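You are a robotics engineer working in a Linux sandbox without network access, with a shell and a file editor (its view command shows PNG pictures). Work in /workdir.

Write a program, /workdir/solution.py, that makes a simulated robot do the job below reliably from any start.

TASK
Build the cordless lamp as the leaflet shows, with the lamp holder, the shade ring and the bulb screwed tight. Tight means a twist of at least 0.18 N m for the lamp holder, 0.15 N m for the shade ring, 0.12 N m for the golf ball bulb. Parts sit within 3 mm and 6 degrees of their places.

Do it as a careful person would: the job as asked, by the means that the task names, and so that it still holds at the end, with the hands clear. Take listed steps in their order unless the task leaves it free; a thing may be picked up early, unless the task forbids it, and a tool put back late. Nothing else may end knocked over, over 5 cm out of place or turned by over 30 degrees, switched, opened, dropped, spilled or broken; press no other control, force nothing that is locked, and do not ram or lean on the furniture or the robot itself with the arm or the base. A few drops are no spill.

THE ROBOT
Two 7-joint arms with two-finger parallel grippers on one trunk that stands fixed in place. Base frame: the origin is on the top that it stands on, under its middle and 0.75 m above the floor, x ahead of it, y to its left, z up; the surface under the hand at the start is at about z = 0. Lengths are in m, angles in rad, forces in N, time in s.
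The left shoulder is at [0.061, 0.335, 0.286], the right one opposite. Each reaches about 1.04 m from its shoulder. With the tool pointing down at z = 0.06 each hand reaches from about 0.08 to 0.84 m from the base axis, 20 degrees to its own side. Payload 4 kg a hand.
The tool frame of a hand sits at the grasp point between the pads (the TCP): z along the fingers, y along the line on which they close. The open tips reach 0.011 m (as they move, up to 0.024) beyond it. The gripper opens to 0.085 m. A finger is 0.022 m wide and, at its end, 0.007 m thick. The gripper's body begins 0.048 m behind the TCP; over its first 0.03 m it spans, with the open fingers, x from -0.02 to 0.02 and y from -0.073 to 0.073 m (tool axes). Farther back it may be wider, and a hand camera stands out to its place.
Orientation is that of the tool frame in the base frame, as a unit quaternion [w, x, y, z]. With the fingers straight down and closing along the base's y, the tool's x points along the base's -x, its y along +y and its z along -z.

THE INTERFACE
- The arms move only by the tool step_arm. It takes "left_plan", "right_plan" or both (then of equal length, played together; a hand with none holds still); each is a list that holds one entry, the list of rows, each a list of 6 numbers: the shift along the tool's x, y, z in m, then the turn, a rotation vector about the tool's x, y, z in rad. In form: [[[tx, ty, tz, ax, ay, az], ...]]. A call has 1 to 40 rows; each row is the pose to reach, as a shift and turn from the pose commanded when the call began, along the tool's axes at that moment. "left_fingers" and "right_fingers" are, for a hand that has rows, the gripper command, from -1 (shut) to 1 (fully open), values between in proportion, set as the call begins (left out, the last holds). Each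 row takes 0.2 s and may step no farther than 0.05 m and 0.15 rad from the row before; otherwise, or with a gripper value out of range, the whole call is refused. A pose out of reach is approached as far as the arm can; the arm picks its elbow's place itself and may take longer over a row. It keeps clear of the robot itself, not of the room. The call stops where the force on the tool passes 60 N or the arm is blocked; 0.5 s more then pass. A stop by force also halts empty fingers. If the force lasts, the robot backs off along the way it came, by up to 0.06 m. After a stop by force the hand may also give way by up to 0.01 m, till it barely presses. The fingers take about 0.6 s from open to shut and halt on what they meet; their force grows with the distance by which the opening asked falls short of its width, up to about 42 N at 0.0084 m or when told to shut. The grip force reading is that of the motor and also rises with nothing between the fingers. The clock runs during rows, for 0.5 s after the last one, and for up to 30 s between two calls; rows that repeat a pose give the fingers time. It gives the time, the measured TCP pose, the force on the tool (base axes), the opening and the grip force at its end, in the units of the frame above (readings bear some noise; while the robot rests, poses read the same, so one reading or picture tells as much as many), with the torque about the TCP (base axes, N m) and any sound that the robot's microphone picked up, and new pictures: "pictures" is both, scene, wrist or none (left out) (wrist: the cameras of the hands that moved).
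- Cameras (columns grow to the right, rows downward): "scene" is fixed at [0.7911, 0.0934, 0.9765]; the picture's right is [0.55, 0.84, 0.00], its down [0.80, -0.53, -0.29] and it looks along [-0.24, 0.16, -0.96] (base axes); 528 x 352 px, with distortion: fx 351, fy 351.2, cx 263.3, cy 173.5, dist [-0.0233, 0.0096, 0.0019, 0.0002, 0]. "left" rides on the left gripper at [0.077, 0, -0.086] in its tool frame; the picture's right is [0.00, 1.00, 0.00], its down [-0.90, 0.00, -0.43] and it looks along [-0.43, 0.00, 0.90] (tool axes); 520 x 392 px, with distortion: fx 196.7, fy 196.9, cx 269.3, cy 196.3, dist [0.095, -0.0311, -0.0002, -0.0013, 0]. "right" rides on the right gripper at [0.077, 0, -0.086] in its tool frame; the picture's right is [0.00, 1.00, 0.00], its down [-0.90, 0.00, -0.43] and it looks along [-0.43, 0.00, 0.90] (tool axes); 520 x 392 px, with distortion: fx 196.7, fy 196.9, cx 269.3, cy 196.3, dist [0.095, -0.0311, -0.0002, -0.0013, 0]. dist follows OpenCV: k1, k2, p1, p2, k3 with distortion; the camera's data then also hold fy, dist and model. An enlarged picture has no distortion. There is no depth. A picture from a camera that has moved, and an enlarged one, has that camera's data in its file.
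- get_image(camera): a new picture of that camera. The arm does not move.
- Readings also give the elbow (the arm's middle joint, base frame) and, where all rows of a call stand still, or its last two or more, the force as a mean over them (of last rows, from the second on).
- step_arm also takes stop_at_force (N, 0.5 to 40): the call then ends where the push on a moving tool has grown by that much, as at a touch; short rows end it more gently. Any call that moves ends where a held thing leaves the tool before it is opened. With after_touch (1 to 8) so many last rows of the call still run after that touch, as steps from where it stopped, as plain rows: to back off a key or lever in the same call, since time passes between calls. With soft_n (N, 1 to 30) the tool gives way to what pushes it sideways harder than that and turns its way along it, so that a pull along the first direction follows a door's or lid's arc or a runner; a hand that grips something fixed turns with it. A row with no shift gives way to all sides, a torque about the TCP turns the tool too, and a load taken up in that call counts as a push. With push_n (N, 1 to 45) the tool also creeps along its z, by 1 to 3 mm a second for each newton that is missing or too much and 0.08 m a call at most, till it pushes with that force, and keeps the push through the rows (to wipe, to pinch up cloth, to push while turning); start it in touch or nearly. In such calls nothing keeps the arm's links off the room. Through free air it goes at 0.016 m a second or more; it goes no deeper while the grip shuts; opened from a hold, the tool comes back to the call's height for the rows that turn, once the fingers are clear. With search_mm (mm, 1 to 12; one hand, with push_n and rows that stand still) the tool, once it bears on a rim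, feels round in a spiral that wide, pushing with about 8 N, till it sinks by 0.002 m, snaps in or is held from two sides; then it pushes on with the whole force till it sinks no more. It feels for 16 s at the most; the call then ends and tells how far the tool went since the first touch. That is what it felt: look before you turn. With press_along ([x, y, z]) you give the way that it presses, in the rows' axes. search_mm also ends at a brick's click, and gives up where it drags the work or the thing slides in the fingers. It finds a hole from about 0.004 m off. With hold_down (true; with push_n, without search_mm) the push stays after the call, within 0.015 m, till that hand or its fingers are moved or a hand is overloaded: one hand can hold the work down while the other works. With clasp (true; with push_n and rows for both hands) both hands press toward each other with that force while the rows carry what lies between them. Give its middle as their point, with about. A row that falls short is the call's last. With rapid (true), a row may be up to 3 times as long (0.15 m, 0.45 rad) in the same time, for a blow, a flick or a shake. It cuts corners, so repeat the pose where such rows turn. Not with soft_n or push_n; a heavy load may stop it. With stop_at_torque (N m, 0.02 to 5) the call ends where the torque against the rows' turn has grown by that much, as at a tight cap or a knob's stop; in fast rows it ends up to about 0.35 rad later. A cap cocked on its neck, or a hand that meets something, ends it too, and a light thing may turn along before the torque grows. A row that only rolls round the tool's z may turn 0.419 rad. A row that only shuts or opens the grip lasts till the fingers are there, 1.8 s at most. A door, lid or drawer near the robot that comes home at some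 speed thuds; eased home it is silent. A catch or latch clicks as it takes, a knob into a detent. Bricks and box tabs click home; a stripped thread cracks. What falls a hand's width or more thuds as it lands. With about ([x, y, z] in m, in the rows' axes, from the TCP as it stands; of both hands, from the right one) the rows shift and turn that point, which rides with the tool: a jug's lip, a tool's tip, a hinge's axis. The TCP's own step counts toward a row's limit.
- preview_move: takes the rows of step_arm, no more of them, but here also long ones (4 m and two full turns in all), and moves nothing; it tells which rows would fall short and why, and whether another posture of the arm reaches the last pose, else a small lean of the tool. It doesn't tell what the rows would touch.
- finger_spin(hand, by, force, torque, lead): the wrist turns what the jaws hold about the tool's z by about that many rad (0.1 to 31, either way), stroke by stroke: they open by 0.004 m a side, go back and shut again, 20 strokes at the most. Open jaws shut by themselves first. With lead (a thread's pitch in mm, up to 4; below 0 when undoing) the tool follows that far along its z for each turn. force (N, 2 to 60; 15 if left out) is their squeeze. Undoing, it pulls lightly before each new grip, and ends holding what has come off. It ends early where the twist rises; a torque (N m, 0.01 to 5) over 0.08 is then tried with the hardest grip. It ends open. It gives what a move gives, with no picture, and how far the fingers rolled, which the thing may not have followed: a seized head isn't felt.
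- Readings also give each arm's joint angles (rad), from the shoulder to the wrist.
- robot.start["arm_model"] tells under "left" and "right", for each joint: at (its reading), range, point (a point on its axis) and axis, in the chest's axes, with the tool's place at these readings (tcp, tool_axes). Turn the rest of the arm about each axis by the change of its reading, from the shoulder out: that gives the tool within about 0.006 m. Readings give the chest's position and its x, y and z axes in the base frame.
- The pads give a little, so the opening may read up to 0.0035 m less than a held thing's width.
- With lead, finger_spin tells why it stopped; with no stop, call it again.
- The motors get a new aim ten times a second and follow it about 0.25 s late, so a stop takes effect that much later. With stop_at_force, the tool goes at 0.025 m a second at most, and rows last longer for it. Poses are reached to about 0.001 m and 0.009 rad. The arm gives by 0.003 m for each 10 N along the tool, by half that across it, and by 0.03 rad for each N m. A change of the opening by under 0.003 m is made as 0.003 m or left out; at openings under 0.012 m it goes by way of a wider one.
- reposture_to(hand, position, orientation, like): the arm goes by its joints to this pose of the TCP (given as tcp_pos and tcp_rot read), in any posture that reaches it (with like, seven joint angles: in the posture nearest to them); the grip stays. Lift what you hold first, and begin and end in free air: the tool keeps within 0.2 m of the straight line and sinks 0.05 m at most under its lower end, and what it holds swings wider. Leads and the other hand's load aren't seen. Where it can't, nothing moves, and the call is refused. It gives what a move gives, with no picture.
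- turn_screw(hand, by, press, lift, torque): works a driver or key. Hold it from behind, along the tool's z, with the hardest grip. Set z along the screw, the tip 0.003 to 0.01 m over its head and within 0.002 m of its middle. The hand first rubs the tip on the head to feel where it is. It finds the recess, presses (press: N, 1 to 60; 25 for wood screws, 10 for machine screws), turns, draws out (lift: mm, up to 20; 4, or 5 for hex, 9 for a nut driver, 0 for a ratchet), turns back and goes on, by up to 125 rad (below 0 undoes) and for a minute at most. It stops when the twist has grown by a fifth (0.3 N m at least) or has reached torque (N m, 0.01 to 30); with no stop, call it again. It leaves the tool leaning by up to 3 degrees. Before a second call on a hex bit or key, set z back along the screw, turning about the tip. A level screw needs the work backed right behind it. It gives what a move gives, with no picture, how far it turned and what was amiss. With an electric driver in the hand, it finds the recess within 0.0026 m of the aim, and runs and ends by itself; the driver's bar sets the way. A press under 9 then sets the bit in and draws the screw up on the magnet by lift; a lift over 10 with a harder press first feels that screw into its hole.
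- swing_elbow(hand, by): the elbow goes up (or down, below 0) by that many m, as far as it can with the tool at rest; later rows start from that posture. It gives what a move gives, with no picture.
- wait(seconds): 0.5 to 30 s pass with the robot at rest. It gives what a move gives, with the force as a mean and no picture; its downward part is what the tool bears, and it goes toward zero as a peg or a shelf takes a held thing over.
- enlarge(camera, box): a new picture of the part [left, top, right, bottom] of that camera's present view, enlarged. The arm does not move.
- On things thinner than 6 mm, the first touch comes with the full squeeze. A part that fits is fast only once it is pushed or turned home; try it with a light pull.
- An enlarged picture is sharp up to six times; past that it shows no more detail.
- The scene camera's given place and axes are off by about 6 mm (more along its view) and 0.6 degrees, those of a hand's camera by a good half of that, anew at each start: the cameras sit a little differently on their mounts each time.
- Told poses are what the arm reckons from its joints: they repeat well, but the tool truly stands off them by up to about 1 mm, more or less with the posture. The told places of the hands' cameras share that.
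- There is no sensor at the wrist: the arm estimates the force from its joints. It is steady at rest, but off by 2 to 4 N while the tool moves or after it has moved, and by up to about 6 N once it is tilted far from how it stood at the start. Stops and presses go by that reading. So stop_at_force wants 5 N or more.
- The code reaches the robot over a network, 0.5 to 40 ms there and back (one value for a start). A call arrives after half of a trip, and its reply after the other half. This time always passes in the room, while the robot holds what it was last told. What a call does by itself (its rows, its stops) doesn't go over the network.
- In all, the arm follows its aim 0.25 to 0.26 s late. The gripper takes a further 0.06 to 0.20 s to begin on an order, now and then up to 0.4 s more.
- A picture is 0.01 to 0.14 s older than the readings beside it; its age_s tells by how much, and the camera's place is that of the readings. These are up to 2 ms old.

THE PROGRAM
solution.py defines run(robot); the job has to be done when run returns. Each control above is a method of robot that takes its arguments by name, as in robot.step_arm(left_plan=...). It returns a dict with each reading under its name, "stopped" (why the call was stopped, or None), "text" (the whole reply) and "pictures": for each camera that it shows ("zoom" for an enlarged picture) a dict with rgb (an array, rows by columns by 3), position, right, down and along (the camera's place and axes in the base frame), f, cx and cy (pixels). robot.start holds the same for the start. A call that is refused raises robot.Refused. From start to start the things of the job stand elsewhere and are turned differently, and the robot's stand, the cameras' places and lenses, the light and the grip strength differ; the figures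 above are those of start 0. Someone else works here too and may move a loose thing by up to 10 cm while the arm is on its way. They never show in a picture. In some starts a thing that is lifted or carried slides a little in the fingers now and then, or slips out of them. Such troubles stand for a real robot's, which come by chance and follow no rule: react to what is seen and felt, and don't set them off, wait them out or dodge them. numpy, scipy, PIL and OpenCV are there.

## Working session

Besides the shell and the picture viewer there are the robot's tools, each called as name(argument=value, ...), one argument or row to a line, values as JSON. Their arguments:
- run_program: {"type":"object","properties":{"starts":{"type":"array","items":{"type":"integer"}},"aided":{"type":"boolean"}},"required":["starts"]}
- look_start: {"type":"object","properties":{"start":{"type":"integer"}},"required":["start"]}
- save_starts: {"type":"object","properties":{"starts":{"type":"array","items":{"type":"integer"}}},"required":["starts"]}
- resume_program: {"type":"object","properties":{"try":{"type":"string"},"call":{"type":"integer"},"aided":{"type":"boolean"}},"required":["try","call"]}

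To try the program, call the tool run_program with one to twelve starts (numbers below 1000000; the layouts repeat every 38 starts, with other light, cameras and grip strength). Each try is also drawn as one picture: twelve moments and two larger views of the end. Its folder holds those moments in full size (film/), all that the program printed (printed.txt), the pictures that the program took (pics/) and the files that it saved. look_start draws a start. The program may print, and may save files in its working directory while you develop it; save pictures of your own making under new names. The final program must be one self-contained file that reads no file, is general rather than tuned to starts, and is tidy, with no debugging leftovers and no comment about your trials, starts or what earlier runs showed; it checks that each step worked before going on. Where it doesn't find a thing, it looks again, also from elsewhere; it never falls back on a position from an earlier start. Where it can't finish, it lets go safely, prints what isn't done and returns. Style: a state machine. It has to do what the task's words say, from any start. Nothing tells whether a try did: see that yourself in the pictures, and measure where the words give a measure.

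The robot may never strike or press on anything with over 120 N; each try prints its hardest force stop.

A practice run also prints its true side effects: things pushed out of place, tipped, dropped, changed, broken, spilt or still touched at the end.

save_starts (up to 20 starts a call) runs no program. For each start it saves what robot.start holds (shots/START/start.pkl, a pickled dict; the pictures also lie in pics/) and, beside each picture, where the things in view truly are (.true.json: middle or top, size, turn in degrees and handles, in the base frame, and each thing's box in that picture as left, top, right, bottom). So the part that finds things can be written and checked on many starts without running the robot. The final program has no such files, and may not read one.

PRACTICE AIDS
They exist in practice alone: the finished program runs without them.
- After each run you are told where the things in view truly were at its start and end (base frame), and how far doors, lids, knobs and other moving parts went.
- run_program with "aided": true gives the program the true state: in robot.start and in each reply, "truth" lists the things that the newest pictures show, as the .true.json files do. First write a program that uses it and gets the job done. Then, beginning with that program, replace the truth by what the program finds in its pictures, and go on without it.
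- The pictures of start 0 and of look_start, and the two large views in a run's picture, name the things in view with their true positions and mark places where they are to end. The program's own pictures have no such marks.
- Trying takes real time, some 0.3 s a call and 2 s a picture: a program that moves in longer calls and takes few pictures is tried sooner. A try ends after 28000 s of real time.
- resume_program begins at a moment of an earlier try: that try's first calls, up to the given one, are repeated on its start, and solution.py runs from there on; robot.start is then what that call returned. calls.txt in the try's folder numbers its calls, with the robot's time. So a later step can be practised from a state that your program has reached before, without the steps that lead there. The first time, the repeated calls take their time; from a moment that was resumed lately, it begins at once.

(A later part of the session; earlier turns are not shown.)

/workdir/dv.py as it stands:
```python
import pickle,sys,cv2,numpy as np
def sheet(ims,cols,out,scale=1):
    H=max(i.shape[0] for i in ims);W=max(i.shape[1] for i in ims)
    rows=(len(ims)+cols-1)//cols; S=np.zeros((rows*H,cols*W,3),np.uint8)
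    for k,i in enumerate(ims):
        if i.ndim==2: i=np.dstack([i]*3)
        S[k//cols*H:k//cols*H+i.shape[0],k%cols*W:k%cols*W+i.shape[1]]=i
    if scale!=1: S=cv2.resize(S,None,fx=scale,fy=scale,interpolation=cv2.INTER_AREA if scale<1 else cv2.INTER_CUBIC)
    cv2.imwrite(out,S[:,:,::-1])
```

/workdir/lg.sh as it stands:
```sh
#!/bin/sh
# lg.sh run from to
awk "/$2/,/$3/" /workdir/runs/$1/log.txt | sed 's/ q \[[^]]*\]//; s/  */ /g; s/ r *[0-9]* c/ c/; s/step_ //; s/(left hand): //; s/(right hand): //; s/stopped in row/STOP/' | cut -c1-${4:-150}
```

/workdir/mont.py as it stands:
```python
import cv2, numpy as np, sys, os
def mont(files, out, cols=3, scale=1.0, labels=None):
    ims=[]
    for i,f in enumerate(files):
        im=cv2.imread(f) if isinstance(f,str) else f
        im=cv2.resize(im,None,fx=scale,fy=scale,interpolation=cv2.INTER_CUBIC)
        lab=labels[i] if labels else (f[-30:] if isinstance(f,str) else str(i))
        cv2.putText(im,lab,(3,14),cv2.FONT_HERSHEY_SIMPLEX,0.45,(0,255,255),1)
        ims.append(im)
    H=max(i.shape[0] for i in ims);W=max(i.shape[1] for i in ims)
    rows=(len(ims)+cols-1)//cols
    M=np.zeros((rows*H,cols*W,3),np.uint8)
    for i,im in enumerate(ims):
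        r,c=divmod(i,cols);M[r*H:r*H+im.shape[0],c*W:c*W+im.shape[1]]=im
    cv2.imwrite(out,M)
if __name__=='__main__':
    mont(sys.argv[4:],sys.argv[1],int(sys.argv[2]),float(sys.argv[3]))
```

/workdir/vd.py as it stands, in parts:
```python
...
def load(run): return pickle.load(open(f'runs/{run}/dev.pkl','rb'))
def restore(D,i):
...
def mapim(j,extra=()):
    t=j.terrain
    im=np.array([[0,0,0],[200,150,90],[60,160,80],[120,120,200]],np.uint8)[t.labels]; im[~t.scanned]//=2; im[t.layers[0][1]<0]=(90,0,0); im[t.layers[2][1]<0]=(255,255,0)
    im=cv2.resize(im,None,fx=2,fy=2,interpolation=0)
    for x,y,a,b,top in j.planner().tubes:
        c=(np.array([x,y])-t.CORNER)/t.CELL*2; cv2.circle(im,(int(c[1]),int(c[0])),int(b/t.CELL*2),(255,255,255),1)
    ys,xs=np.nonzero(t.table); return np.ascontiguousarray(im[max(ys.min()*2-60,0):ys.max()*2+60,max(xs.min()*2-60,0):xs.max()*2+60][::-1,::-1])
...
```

```bash
cd /workdir && ./lg.sh 020_start12 'STATE find bulb' 'xxx' | grep -v "^\[[^]]*\] [0-9]* {} p" | head -16; echo; ./lg.sh 020_start12 'STATE lower shade ring' 'STATE check' 125 | head -90
```

```text
[1279.8 c681] STATE find bulb 10
[1285.3 c683] 1 {'fingers': 1.0} p [ 652.4 -188.9 384.7] F [-1.9 -0.2 1.2] Mz -0.06 w 85.2 0.0 
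[1285.3 c684] saw bulb 0.8 at [ 715. -172.7 20.8] err [-0. -0.7 -1.2] tilt 96.4/90
[1285.3 c685] STATE grasp bulb 10
[1285.3 c685] grasp merit -inf head 139 tilt -84 open 0 p [ 696.2 -156.4 26.4]
[1285.3 c685] grasp merit -inf head 139 tilt -84 open 0 p [ 696.2 -156.4 26.4]
[1285.3 c685] STATE find bulb 10
[1295.6 c686] 1 {'fingers': 1.0} p [ 652.4 -188.9 384.6] F [-1.8 -0.1 1.2] Mz -0.08 w 85.2 0.0 
[1295.6 c687] saw bulb 0.78 at [ 715.1 -172.8 20.4] err [ 0.1 -0.8 -1.6] tilt 92.2/90
[1295.6 c688] STATE grasp bulb 10
[1295.6 c688] grasp merit -inf head 139 tilt -88 open 0 p [ 696.3 -156.4 23.8]
[1295.6 c688] grasp merit -inf head 139 tilt -88 open 0 p [ 696.3 -156.4 23.8]
[1295.6 c688] STATE find bulb 10
[1308.0 c689] 1 {'fingers': 1.0} p [ 652.4 -188.9 384.7] F [-1.8 -0.2 1.2] Mz -0.08 w 85.2 0.0 
[1308.0 c690] saw bulb 0.79 at [ 715. -172.6 20.8] err [-0. -0.6 -1.2] tilt 95.9/90
[1308.0 c691] STATE grasp bulb 10

[ 864.2 c371] STATE lower shade ring 9
[ 864.9 c372] 1 {} p [ 334.9 -300.7 303.9] F [-0.3 -0.3 2.4] Mz -0.03 w 40.0 29.1 
[ 867.0 c373] 8 {'t_force': 7} p [ 334.6 -301. 292.3] F [-1.3 0.9 1.3] Mz 0.0 w 40.0 29.5 
[ 869.3 c374] 9 {'t_force': 7} p [ 334.4 -301.2 284.9] F [-2.2 -0.3 3.2] Mz 0.03 w 40.0 29.4 
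[ 870.8 c375] 3 {'fingers': 0.129} p [ 334.7 -301.1 283.6] F [-1.3 0.1 2.1] Mz -0.06 w 48.4 0.2 
[ 872.1 c376] 4 {} p [ 334.2 -301.3 324.4] F [-0.6 0.5 -0.1] Mz -0.04 w 48.4 0.1 
[ 872.1 c376] STATE screw shade ring 9
[ 878.1 c377] 27 {} p [ 334.7 -299.9 335.2] F [-1.7 -0.6 0. ] Mz -0.12 w 48.4 0.0 
[ 879.0 c378] 2 {'fingers': 0.176} p [ 334.7 -299.9 335.1] F [-1.7 -0.6 0. ] Mz -0.09 w 48.4 0.0 
[ 879.0 c379] fit shade ring 0.56 moved [ 1. -0.2 -0.1] at [ 334.9 -300.9 266.6] err [-0.1 0.1 0.6] tilt 0.0/0
[ 879.9 c380] 1 {} p [ 334.5 -301.4 335. ] F [-1.5 -0.1 0.2] Mz -0.18 w 48.4 0.1 
[ 883.0 c381] 13 {'t_force': 7} p [ 334.6 -301. 284.9] F [-0.1 -0.1 -0.3] Mz -0.01 w 48.4 0.0 
[ 884.7 c382] 4 {'fingers': -0.294} p [ 334.7 -300.8 284.7] F [ 0.1 1.1 -0.4] Mz -0.04 w 39.6 29.8 
[ 890.1 c383] 10 {'_torque': 0.2} p [ 335.1 -301.3 283.6] F [-0.2 0.6 0.5] Mz -0.03 w 39.6 29.3 
[ 891.2 c384] 2 {'fingers': 0.129} p [ 335.1 -301.3 283.5] F [-0.6 0.1 0.5] Mz -0.02 w 48.8 0.1 
[ 895.3 c385] 10 {} p [ 335.2 -301.4 283.3] F [-0.5 -0.4 1.2] Mz -0.08 w 48.8 0.1 
[ 897.0 c386] 4 {'fingers': -0.294} p [ 334.9 -301.3 284.4] F [0.7 1. 3.3] Mz -0.11 w 40.0 31.0 
[ 902.3 c387] 10 {'_torque': 0.2} p [ 334.8 -301. 283.1] F [-0.2 -0.2 0.8] Mz -0.12 w 40.0 30.8 STOP 9 the torque grew by the
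[ 903.0 c388] 1 {} p [ 334.8 -301. 283.1] F [-0.8 -0.3 3.1] Mz -0.08 w 40.0 31.1 
[ 904.1 c389] 3 {} p [ 334.8 -301. 283.1] F [-1.1 -0.9 4.3] Mz -0.02 w 40.0 31.6 
[ 905.0 c390] 2 {} p [ 334.8 -301. 283.1] F [-1. -0.9 4.4] Mz -0.01 w 40.0 31.1 
[ 906.5 c391] 4 {'fingers': 0.129} p [ 334.7 -301.2 282.1] F [-0.4 -0.8 1.8] Mz -0.06 w 48.4 0.0 
[ 908.2 c392] 4 {'fingers': -0.294} p [ 334.7 -301.2 282.3] F [-0.4 -0.7 2.3] Mz -0.05 w 40.0 29.5 
[ 908.9 c393] 1 {} p [ 334.7 -301.2 282.3] F [-1.1 -0.8 4.7] Mz -0.05 w 40.0 28.9 
[ 910.0 c394] 3 {} p [ 334.7 -301.2 282.2] F [-1.2 0.6 3.6] Mz 0.07 w 40.0 29.3 
[ 910.9 c395] 2 {} p [ 334.7 -301.2 282.1] F [-1.3 0.6 3.6] Mz 0.04 w 40.0 29.1 
[ 912.4 c396] 4 {'fingers': 0.129} p [ 334.7 -301.1 281.3] F [-0.9 -0.1 1. ] Mz 0.07 w 48.8 0.1 
[ 914.1 c397] 4 {'fingers': -0.294} p [ 334.7 -301.1 281.5] F [-0.9 -0.2 1.5] Mz 0.09 w 40.0 31.9 
[ 914.8 c398] 1 {} p [ 334.7 -301.1 281.4] F [-1.4 -0.2 3.6] Mz 0.13 w 40.0 31.8 
[ 915.9 c399] 3 {} p [ 334.7 -301.1 281.4] F [-1.6 -1.2 3.3] Mz -0.02 w 40.0 31.6 
[ 916.8 c400] 2 {} p [ 334.8 -301.1 281.3] F [-1.6 -1.2 3.2] Mz -0.04 w 40.0 31.8 
[ 918.4 c401] 4 {'fingers': 0.129} p [ 334.8 -300.9 280.1] F [-0.8 -1. 1.1] Mz -0.02 w 48.4 0.2 
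[ 920.1 c402] 4 {'fingers': -0.294} p [ 334.8 -300.9 280.3] F [-0.8 -1. 1.6] Mz -0.03 w 40.0 28.9 
[ 921.2 c403] 2 {'fingers': 0.129} p [ 334.8 -300.9 280.2] F [-0.9 -1. 1.1] Mz -0.01 w 48.8 0.0 
[ 924.3 c404] 9 {} p [ 334.9 -300.9 279.8] F [-0.2 -0.1 0.9] Mz -0.15 w 48.8 0.0 
[ 926.8 c405] 4 {'fingers': -0.294} p [ 334.9 -300.9 279.8] F [-0.5 -0.6 1.2] Mz -0.17 w 39.6 32.5 
[ 928.8 c406] 10 {'_torque': 0.2} p [ 334.9 -300.9 279.3] F [ 0.4 -1.5 0.5] Mz -0.11 w 39.6 32.8 STOP 4 the torque grew by th
[ 929.5 c407] 1 {} p [ 334.9 -300.9 279.3] F [ 0.2 -1.8 3.3] Mz -0.11 w 39.6 32.0 
[ 930.6 c408] 3 {} p [ 335. -300.9 279.3] F [-1.6 -0.9 3. ] Mz 0.05 w 39.6 32.4 
[ 931.5 c409] 2 {} p [ 335. -300.9 279.3] F [-1.6 -1. 3. ] Mz 0.04 w 39.6 32.4 
[ 933.7 c410] 4 {'fingers': 0.129} p [ 335. -301. 277.1] F [ 0.3 -0.3 0.5] Mz 0.01 w 48.8 0.1 
[ 935.2 c411] 4 {'fingers': -0.294} p [ 335. -301. 277.2] F [ 0.4 -0.4 0.8] Mz 0.01 w 39.6 32.2 
[ 936.0 c412] 1 {} p [ 335. -301. 277.2] F [-0.3 -0.7 3.7] Mz 0.01 w 39.6 32.3 
[ 937.0 c413] 3 {} p [ 335. -301. 277.1] F [-1.8 -0.9 4.8] Mz -0.03 w 39.6 32.3 
[ 938.0 c414] 2 {} p [ 335. -301. 277.1] F [-1.7 -0.8 4.7] Mz -0.04 w 39.6 31.8 
[ 939.5 c415] 4 {'fingers': 0.129} p [ 334.8 -300.8 276.2] F [-0.6 0.1 1.2] Mz -0.05 w 48.8 0.1 
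[ 941.2 c416] 4 {'fingers': -0.294} p [ 334.8 -300.9 276.3] F [-0.6 0.1 1.4] Mz -0.07 w 39.6 32.1 
[ 941.9 c417] 1 {} p [ 334.9 -300.9 276.3] F [-1.3 -0.3 4.2] Mz -0.04 w 39.6 32.0 
[ 943.0 c418] 3 {} p [ 334.9 -300.9 276.2] F [-0.9 -0.5 4.4] Mz 0.02 w 39.6 31.6 
[ 943.9 c419] 2 {} p [ 334.9 -300.9 276.2] F [-0.9 -0.5 4.5] Mz 0.01 w 39.6 31.8 
[ 945.4 c420] 4 {'fingers': 0.129} p [ 334.9 -301.1 275.3] F [-0.4 -0.6 1.7] Mz 0.05 w 48.8 0.0 
[ 946.9 c421] 4 {'fingers': -0.294} p [ 334.9 -301.1 275.3] F [-0.3 -0.6 2. ] Mz 0.0 w 39.6 31.5 
[ 948.0 c422] 2 {'fingers': 0.129} p [ 334.8 -301.1 275.3] F [-0.4 -0.7 1.7] Mz 0.0 w 48.4 0.1 
[ 949.2 c423] 3 {} p [ 334.9 -301.3 275.4] F [-0.6 -0.4 1.2] Mz -0.05 w 48.4 0.1 
[ 950.9 c424] 4 {'fingers': -0.294} p [ 334.9 -301.1 275.6] F [-1.8 0.9 1.6] Mz -0.04 w 40.0 29.3 
[ 952.9 c425] 10 {'_torque': 0.2} p [ 334.9 -301.2 275.1] F [-1.1 -0.5 1.4] Mz -0.12 w 40.0 29.7 STOP 5 the torque grew by th
[ 953.6 c426] 1 {} p [ 334.9 -301.2 275.1] F [-1.8 -0.9 4.3] Mz -0.08 w 40.0 29.3 
[ 954.7 c427] 3 {} p [ 334.9 -301.2 275.1] F [-0.8 -1.5 3.2] Mz 0.07 w 40.0 29.1 
[ 955.6 c428] 2 {} p [ 334.9 -301.2 275.1] F [-0.8 -1.4 3.3] Mz 0.04 w 40.0 29.6 
[ 957.1 c429] 4 {'fingers': 0.129} p [ 335. -301.1 274.1] F [ 0. -1.3 0.9] Mz -0.08 w 48.8 0.1 
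[ 958.6 c430] 4 {'fingers': -0.294} p [ 335.5 -301. 275. ] F [ 0.1 -1.8 4.4] Mz 0.04 w 40.0 32.2 
[ 959.3 c431] 1 {} p [ 335.5 -301. 275. ] F [-1.7 -2. 7.1] Mz 0.05 w 40.0 32.0 
[ 960.4 c432] 3 {} p [ 335.5 -301. 274.9] F [-1.9 -1.7 6.6] Mz -0.07 w 40.0 32.5 
[ 961.3 c433] 2 {} p [ 335.5 -301. 274.9] F [-1.9 -1.7 6.5] Mz -0.09 w 40.0 32.6 
[ 963.2 c434] 4 {'fingers': 0.129} p [ 335.5 -301. 274.9] F [-0.2 -0.4 0.5] Mz -0.1 w 48.8 0.0 
[ 964.7 c435] 4 {'fingers': -0.294} p [ 335.5 -301.1 275. ] F [-0.3 -0.6 1. ] Mz -0.07 w 40.0 31.9 
[ 965.4 c436] 1 {} p [ 335.6 -301. 275. ] F [-2.6 -1.1 9.4] Mz -0.08 w 40.0 32.6 
[ 966.5 c437] 3 {} p [ 335.6 -301.1 274.9] F [-3.4 -1.3 9.9] Mz 0.02 w 40.0 32.3 
[ 967.5 c438] 2 {} p [ 335.6 -301.1 274.9] F [-3.2 -1.3 10. ] Mz 0.0 w 40.0 32.7 
[ 969.4 c439] 4 {'fingers': 0.129} p [ 335.5 -301.1 274.9] F [-0.2 -0.2 0.7] Mz -0.04 w 48.8 0.1 
[ 971.1 c440] 4 {'fingers': -0.294} p [ 335.5 -301.1 275. ] F [-0.3 -0.4 0.9] Mz -0.04 w 40.0 32.3 
[ 972.2 c441] 2 {'fingers': 0.129} p [ 335.5 -301.1 274.9] F [-0.2 -0.2 0.7] Mz -0.07 w 48.8 0.0 
[ 973.8 c442] 5 {} p [ 334.9 -300.8 272.3] F [-0.8 -0.1 2.9] Mz 0.05 w 48.8 0.4 
[ 975.3 c443] 4 {'fingers': -0.294} p [ 335. -301. 274.9] F [-1.2 -1.2 8.9] Mz -0.07 w 40.0 32.0 
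[ 976.1 c444] 10 {'_torque': 0.2} p [ 335. -300.9 274.9] F [0.3 0.9 0.9] Mz -0.01 w 40.0 31.7 STOP 2 the torque grew by the a
[ 976.8 c445] 1 {} p [ 335. -300.9 274.9] F [-0.1 0.2 3.5] Mz 0.04 w 40.0 32.0 
[ 977.9 c446] 3 {} p [ 335. -300.9 274.9] F [0.3 0.3 3.5] Mz 0.08 w 40.0 31.8 
[ 978.8 c447] 2 {} p [ 335. -300.9 274.9] F [0.2 0.4 3.3] Mz 0.04 w 40.0 31.6 
[ 980.3 c448] 4 {'fingers': 0.129} p [ 335. -300.6 274.2] F [ 0.6 -0.2 1.3] Mz -0.02 w 48.8 0.0 
[ 982.0 c449] 4 {'fingers': -0.294} p [ 335.4 -300.3 275.2] F [0.4 0.5 4. ] Mz -0.09 w 40.0 32.4 
[ 982.7 c450] 1 {} p [ 335.4 -300.3 275.2] F [-0.9 -0.6 6.5] Mz -0.06 w 40.0 32.3 
[ 983.8 c451] 3 {} p [ 335.5 -300.3 275.1] F [-0.8 -1.5 7.3] Mz 0.17 w 40.0 32.1 
[ 984.7 c452] 2 {} p [ 335.5 -300.3 275.1] F [-1. -1.5 7.4] Mz 0.14 w 40.0 32.1 
[ 986.7 c453] 4 {'fingers': 0.129} p [ 335.5 -300.4 275.1] F [ 0.1 -0.5 1.9] Mz 0.06 w 48.8 0.1 
[ 988.2 c454] 4 {'fingers': -0.294} p [ 335.5 -300.4 275.2] F [ 0.1 -0.6 2.2] Mz 0.09 w 40.0 31.8 
[ 988.9 c455] 1 {} p [ 335.5 -300.4 275.2] F [-1.5 -1.7 10.2] Mz 0.1 w 40.0 32.4 
[ 990.0 c456] 3 {} p [ 335.5 -300.4 275.1] F [-2. -1.9 8. ] Mz 0.08 w 40.0 32.8 
[ 990.9 c457] 2 {} p [ 335.5 -300.4 275.1] F [-1.9 -1.9 8.1] Mz 0.02 w 40.0 31.6 
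[ 993.0 c458] 4 {'fingers': 0.129} p [ 335.5 -300.4 275.1] F [ 0.2 -0.3 -0.5] Mz -0.01 w 48.8 0.0 
[ 994.7 c459] 4 {'fingers': -0.294} p [ 335.5 -300.4 275.2] F [ 0.3 -0.4 -0.2] Mz -0.01 w 40.0 32.4 
```

```bash
cd /workdir && grep -n "STATE" runs/020_start21/log.txt | tail -48 | cut -c1-70 | awk '{printf "%s; ", $0}' | sed 's/  */ /g'; grep -n -B6 -A6 "60 N\|passed\|overload" runs/020_start21/log.txt | sed 's/  */ /g' | cut -c1-220 | head -30
```

```text
224:[ 433.8 r 533 c171] STATE align spacer 4; 233:[ 451.6 r 555 c178] STATE lower spacer 4; 240:[ 462.4 r 573 c184] STATE check spacer 4; 243:[ 465.1 r 575 c186] STATE find small ball 5; 247:[ 470.8 r 582 c190] STATE grasp small ball 5; 259:[ 488.2 r 596 c199] STATE align small ball 5; 268:[ 506.1 r 615 c206] STATE lower small ball 5; 275:[ 516.7 r 633 c212] STATE check small ball 5; 278:[ 519.6 r 636 c214] STATE find neck sleeve 6; 282:[ 525.7 r 665 c218] STATE grasp neck sleeve 6; 294:[ 555.7 r 681 c227] STATE align neck sleeve 6; 302:[ 569.1 r 699 c233] STATE lower neck sleeve 6; 309:[ 577.9 r 713 c239] STATE check neck sleeve 6; 312:[ 580.2 r 715 c241] STATE find lamp holder 7; 317:[ 585.0 r 729 c245] STATE grasp lamp holder 7; 329:[ 606.8 r 744 c254] STATE align lamp holder 7; 337:[ 616.6 r 755 c260] STATE lower lamp holder 7; 343:[ 623.1 r 764 c265] STATE screw lamp holder 7; 421:[ 765.2 r 1025 c342] STATE check lamp holder 7; 425:[ 773.4 r 1030 c345] STATE find shade 8; 429:[ 778.5 r 1038 c349] STATE grasp shade 8; 441:[ 796.1 r 1051 c358] STATE align shade 8; 448:[ 806.5 r 1063 c363] STATE lower shade 8; 455:[ 815.0 r 1072 c369] STATE check shade 8; 458:[ 820.8 r 1075 c371] STATE find shade ring 9; 463:[ 826.2 r 1089 c375] STATE grasp shade ring 9; 476:[ 847.7 r 1103 c384] STATE set_down shade ring 9; 482:[ 863.6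 r 1121 c388] STATE find shade ring 9; 486:[ 872.3 r 1131 c392] STATE grasp shade ring 9; 498:[ 889.5 r 1146 c401] STATE align shade ring 9; 505:[ 899.5 r 1159 c406] STATE lower shade ring 9; 511:[ 907.2 r 1172 c411] STATE screw shade ring 9; 724:[1195.4 r 2074 c623] STATE check shade ring 9; 728:[1199.4 r 2077 c625] STATE find shade ring 9; 729:[1199.4 r 2077 c625] STATE survey shade ring 9; 829:[1326.1 r 2205 c702] STATE find shade ring 9; 830:[1326.1 r 2205 c702] STATE survey shade ring 9; 880:[1544.5 r 2474 c771] STATE find shade ring 9; 881:[1544.5 r 2474 c771] STATE survey shade ring 9; 939:[1803.1 r 2746 c843] STATE find shade ring 9; 940:[1803.1 r 2746 c843] STATE survey shade ring 9; 1001:[2076.1 r 3082 c921] STATE find shade ring 9; 1002:[2076.1 r 3082 c921] STATE survey shade ring 9; 1063:[2364.0 r 3415 c999] STATE find shade ring 9; 1064:[2364.0 r 3415 c999] STATE survey shade ring 9; 1131:[2677.5 r 3808 c1084] STATE find shade ring 9; 1132:[2677.5 r 3808 c1084] STATE survey shade ring 9; 1181:[2975.1 r 4154 c1163] STATE give_up shade ring 9; 1156-[2844.4 r 3996 c1128] step_ 16 {} p [ 280.4 -629.4 383.6] F [1.5 1.2 0.3] Mz -0.12 w 84.8 0.1 q [-0.8 0. 0.1 1.6 -0. 1.4 0. ] 
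1157-[2845.1 r 3997 c1129] step_ 1 {'fingers': 1.0} p [ 280.4 -629.3 383.7] F [1.5 1.2 0.2] Mz -0.14 w 84.8 0.1 q [-0.8 0. 0.1 1.6 -0. 1.4 0. ] 
1158-[2863.0 r 4019 c1132] step_ 28 {} p [ 758.3 -235.9 351. ] F [ 0.1 1.6 -0.7] Mz -0.13 w 84.8 0.1 q [ 0. 0.7 -0.2 0.9 0.2 1.2 -0.1] 
1159-[2863.7 r 4020 c1133] step_ 1 {'fingers': 1.0} p [ 758.3 -235.9 351.1] F [ 0. 1.6 -0.6] Mz -0.15 w 84.8 0.2 q [ 0. 0.7 -0.2 0.9 0.2 1.2 -0.1] 
1160-[2863.7 r 4037 c1134] saw bulb 0.84 at [ 898.2 -172.7 20.6] err [ 0.2 0.3 -2.4] tilt 95.4/90
1161-[2891.3 r 4056 c1136] step_ 40 {} p [ -67.6 -728.3 394.7] F [0.6 0. 0.4] Mz -0.04 w 84.8 0.0 q [-1.3 0.1 0.6 1.5 0.1 1.4 -0.7] 
1162:[2892.6 r 4057 c1137] step_ 16 {} p [ -95.8 -703. 394.1] F [1.2 0.8 0.3] Mz 0.03 w 84.8 0.1 q [-1.3 0.2 0.6 1.5 0.2 1.5 -0.8] stopped in row 4 (right hand): the force on the tool passed its limit at 68 N (the readin
1163-[2892.6 r 4057 c1137] TRAVEL FAILED [-203.3 -393.5 384.5]
1164-[2900.0 r 4062 c1138] step_ 34 {} p [ 377.2 -250.4 379.6] F [ 1. -0.7 0.2] Mz 0.04 w 84.8 0.0 q [-0.1 -0.1 -0.4 1.7 0.1 1.4 -0.1] 
1165-[2903.8 r 4065 c1139] step_ 13 {} p [231.4 -91.8 366.9] F [ 1.6 0.4 -0.9] Mz -0.01 w 84.8 0.0 q [ 0.1 -0.2 -0.7 1.8 -0.1 1.4 0.2] 
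1166-[2905.6 r 4066 c1140] step_ 6 {} p [216.2 -84.7 385.5] F [ 0. 0.4 -1.8] Mz -0.11 w 84.8 0.1 q [ 0.1 -0.2 -0.7 1.7 -0.2 1.4 0.2] 
1167-[2906.3 r 4067 c1141] step_ 1 {'fingers': 1.0} p [216.3 -84.7 385.4] F [ 0. 0.3 -1.9] Mz -0.1 w 84.8 0.0 q [ 0.1 -0.2 -0.7 1.7 -0.2 1.4 0.2] 
1168-[2911.0 r 4072 c1144] step_ 14 {} p [ 448.6 -228.2 383.6] F [-0.1 1.6 0.2] Mz 0.04 w 84.8 0.1 q [-0.1 0.1 -0.4 1.5 0.1 1.4 -0. ] 
```

View /workdir/runs/020_start21/film.png

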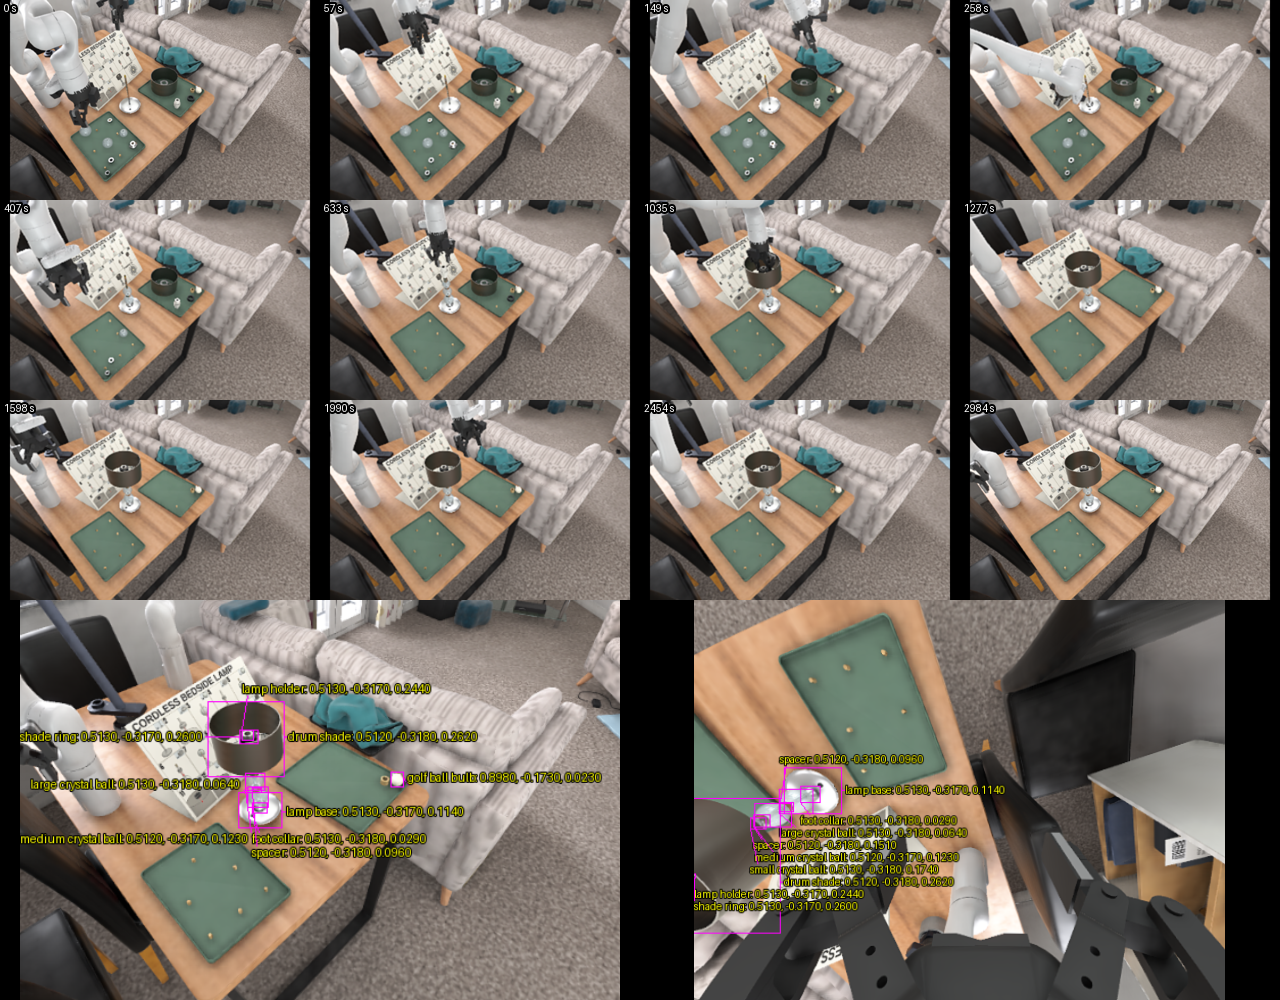

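```bash
cd /workdir && cat > t14.py <<'E'
from vd import *
ims=[]
for run in ('020_start0','020_start12','020_start19'):
    D=load(run); i=[k for k,s in enumerate(D['snap']) if s['state']=='grasp'][-1]
    j=restore(D,i); ims.append(mapim(j))
h=max(i.shape[0] for i in ims); w=max(i.shape[1] for i in ims)
sheet([np.pad(i,((0,h-i.shape[0]),(0,w-i.shape[1]),(0,0))) for i in ims],3,'v/a.png',0.45)
E
python3 t14.py; sed -n '724,728p;463,482p' runs/020_start21/log.txt | sed 's/ q \[[^]]*\]//; s/  */ /g' | cut -c1-150
```

```text
[ 826.2 r 1089 c375] STATE grasp shade ring 9
[ 826.2 r 1090 c375] grasp merit -inf head -61 tilt -1 open 0 p [ 853.4 -242.9 5.2]
[ 826.2 r 1091 c375] grasp merit 0.62 head -1 tilt 30 open 56 p [ 846.9 -243.1 32.1]
[ 838.7 r 1095 c376] step_ 15 {} p [ 847.9 -243. 87.6] F [ 0. 0.5 -1.1] Mz -0.23 w 85.1 0.0 
[ 839.8 r 1095 c377] step_ 2 {'fingers': 0.318} p [ 847.9 -243.1 87.5] F [-0.1 0.5 -1.2] Mz -0.22 w 56.3 0.1 
[ 839.8 r 1096 c378] fit shade ring 0.62 moved [ 0.7 0.4 -0.3] at [ 854.2 -242.6 12.4] err [ 0.2 1.4 -0.6] tilt 0.0/0
[ 840.7 r 1096 c379] step_ 1 {} p [ 847.7 -242.2 87.2] F [ 0.3 -0.7 -0.4] Mz -0.15 w 56.3 0.1 
[ 843.0 r 1098 c380] step_ 9 {'t_force': 7} p [ 847.5 -241.7 41.7] F [0.2 1. 0.3] Mz -0.11 w 56.3 0.1 
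[ 844.3 r 1098 c381] step_ 4 {'t_force': 7} p [ 848. -242.2 31.9] F [0. 1.1 0.2] Mz -0.21 w 56.3 0.1 
[ 846.0 r 1100 c382] step_ 4 {'fingers': -0.294} p [ 848. -242.2 32. ] F [0.3 1.1 0.5] Mz -0.21 w 40.0 20.6 
[ 847.7 r 1102 c383] step_ 6 {} p [ 847.4 -242.2 66.7] F [ 0.7 1.6 -0.8] Mz -0.27 w 40.0 21.3 
[ 847.7 r 1103 c384] fit shade ring 0.72 moved [-0.3 0.9 -2.2] at [ 853.2 -242.3 44.9] err [ 0.2 1.7 -2.1] tilt 0.4/0
[ 847.7 r 1103 c384] held True (array([-9.6, -0.4, 28.4]), array([ 0.496, 0.001, -0.869]))
[ 847.7 r 1103 c384] STATE set_down shade ring 9
[ 847.7 r 1104 c384] grasp merit 3.45 head -60 tilt -15 open 56 p [ 591.7 -433. 26.4]
[ 857.3 r 1115 c385] step_ 33 {} p [ 590.8 -434.2 49.5] F [0.4 1.5 0.5] Mz -0.04 w 40.0 20.9 
[ 861.0 r 1119 c386] step_ 16 {'t_force': 7} p [ 591.3 -434.8 27.2] F [-1.4 0.6 4. ] Mz -0.05 w 40.0 20.6 
[ 862.3 r 1120 c387] step_ 3 {'fingers': 0.129} p [ 591.2 -434.7 26.1] F [-1.2 1.3 1.2] Mz -0.1 w 48.1 0.0 
[ 863.6 r 1121 c388] step_ 4 {} p [ 590.8 -434.5 66.6] F [-0.6 -0.2 -1.3] Mz -0.06 w 48.1 0.1 
[ 863.6 r 1121 c388] STATE find shade ring 9
[1195.4 r 2074 c623] STATE check shade ring 9
[1195.4 r 2074 c623] TRAVEL FAILED None
[1199.4 r 2076 c624] step_ 17 {} p [ 484.5 -324.2 378.1] F [ 1.5 -0.7 -2.4] Mz -0.04 w 48.1 0.1 
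[1199.4 r 2077 c625] fit shade ring 0.71 moved [-1.9 6.9 -0.1] at [ 511.6 -316.5 260.1] err [-1.4 0.5 0.1] tilt 0.0/0
[1199.4 r 2077 c625] STATE find shade ring 9
```

View /workdir/v/a.png

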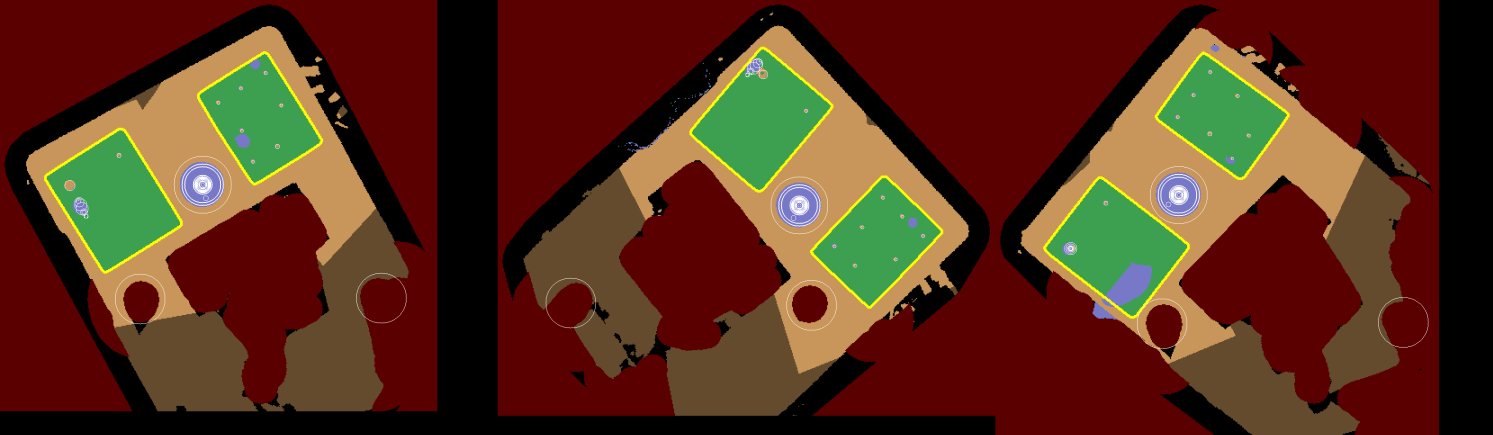

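```bash
cd /workdir
cat > t14.py <<'E'
from vd import *
fs=['runs/020_start0/o0413_scan.jpg','runs/020_start0/o0417_fit.jpg','runs/020_start0/o0462_fit.jpg','runs/020_start0/o0468_fit.jpg','runs/020_start12/o0684_scan.jpg','runs/020_start21/o1134_scan.jpg','runs/020_start12/o0379_fit.jpg','runs/020_start12/o0368_fit.jpg','runs/020_start12/o0370_fit.jpg']+[f'runs/020_start19/o0{n}_fit.jpg' for n in (641,643,652)]
sheet([cv2.imread(f)[...,::-1] for f in fs],4,'v/a.png',0.8)
E
python3 t14.py
```

```text
(no output)
```

View /workdir/v/a.png

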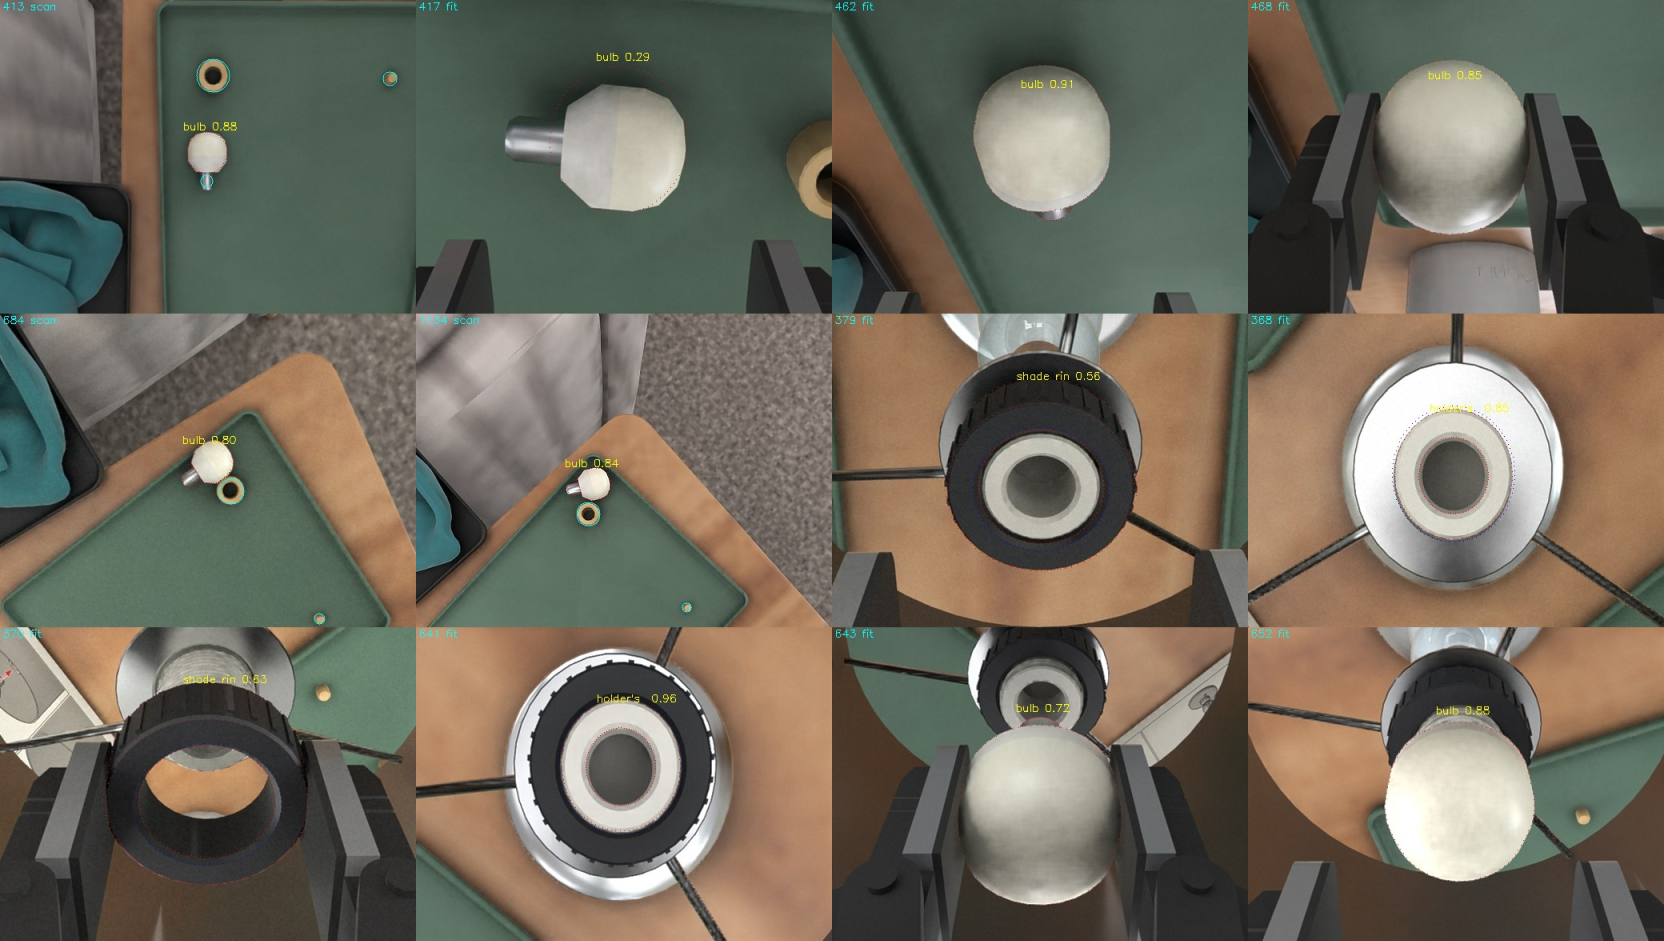

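```bash
cd /workdir && ls -t v | head -40; ls *.py; ls runs/005_start30 | head; head -c 600 t9.py
```

```text
a.png
m19.png
m21.png
m12.png
m0.png
b.png
d.png
c.png
dev.py
dv.py
ed.py
mont.py
solution.py
t1.py
t10.py
t11.py
t12.py
t13.py
t14.py
t2.py
t3.py
t4.py
t5.py
t6.py
t7.py
t8.py
t9.py
vd.py
x1.py
xlib.py
bulb.pkl
bulb.png
calls.txt
collar.pkl
collar.png
film.png
grip1.pkl
grip1.png
holder.pkl
holder.png
from vd import *
for s in (0,12,21,19):
    D=pickle.load(open(f'runs/017_start{s}/data.pkl','rb'))
    T=[t for k in D if k.startswith('rod') for t in D[k]['truth'] if t['name']=='lamp base']
    c=np.array(T[0]['centre']); S=[];ims=[]
    v=mk(D['tile_lamp base']['pic']); b=recognise(v,[BASE])[0]; print(s,'base',(b.middle-c)[:2]*1000,b.middle[2])
    for i in range(5):
        if f'rod{i}' not in D: continue
        v=mk(D[f'rod{i}']['pic']); t=best_fit([Thing(ROD_TIP,Pose(level(b.middle,.218),np.eye(3)))],v,0.015,0.0001,0.001)
        S.append((v.frame,t.at(0.01))); print('  ',round(t.score
```

```bash
cd /workdir && ls runs runs/00[1-4]* | head -70; find . -iname "*leaf*" | head
```

```text
runs:
004_start30
005_start30
006_start20
007_start20
008_start20
009_start20
010_start20
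011_start20
012_start20
013_start20
014_start20
015_start20
016_start0
016_start12
016_start19
016_start21
017_start0
017_start12
017_start19
017_start21
018_start0
019_start0
019_start21
020_start0
020_start12
020_start19
020_start21

runs/004_start30:
calls.txt
film.png
printed.txt
solution.py
z_a.png
z_all.png
z_b.png
z_base.png
z_c.png
z_d.png
z_t1.png
z_t2.png
```

```bash
cd /workdir && python3 mont.py v/a.png 2 1.5 runs/004_start30/z_[abcd].png
```

```text
(no output)
```

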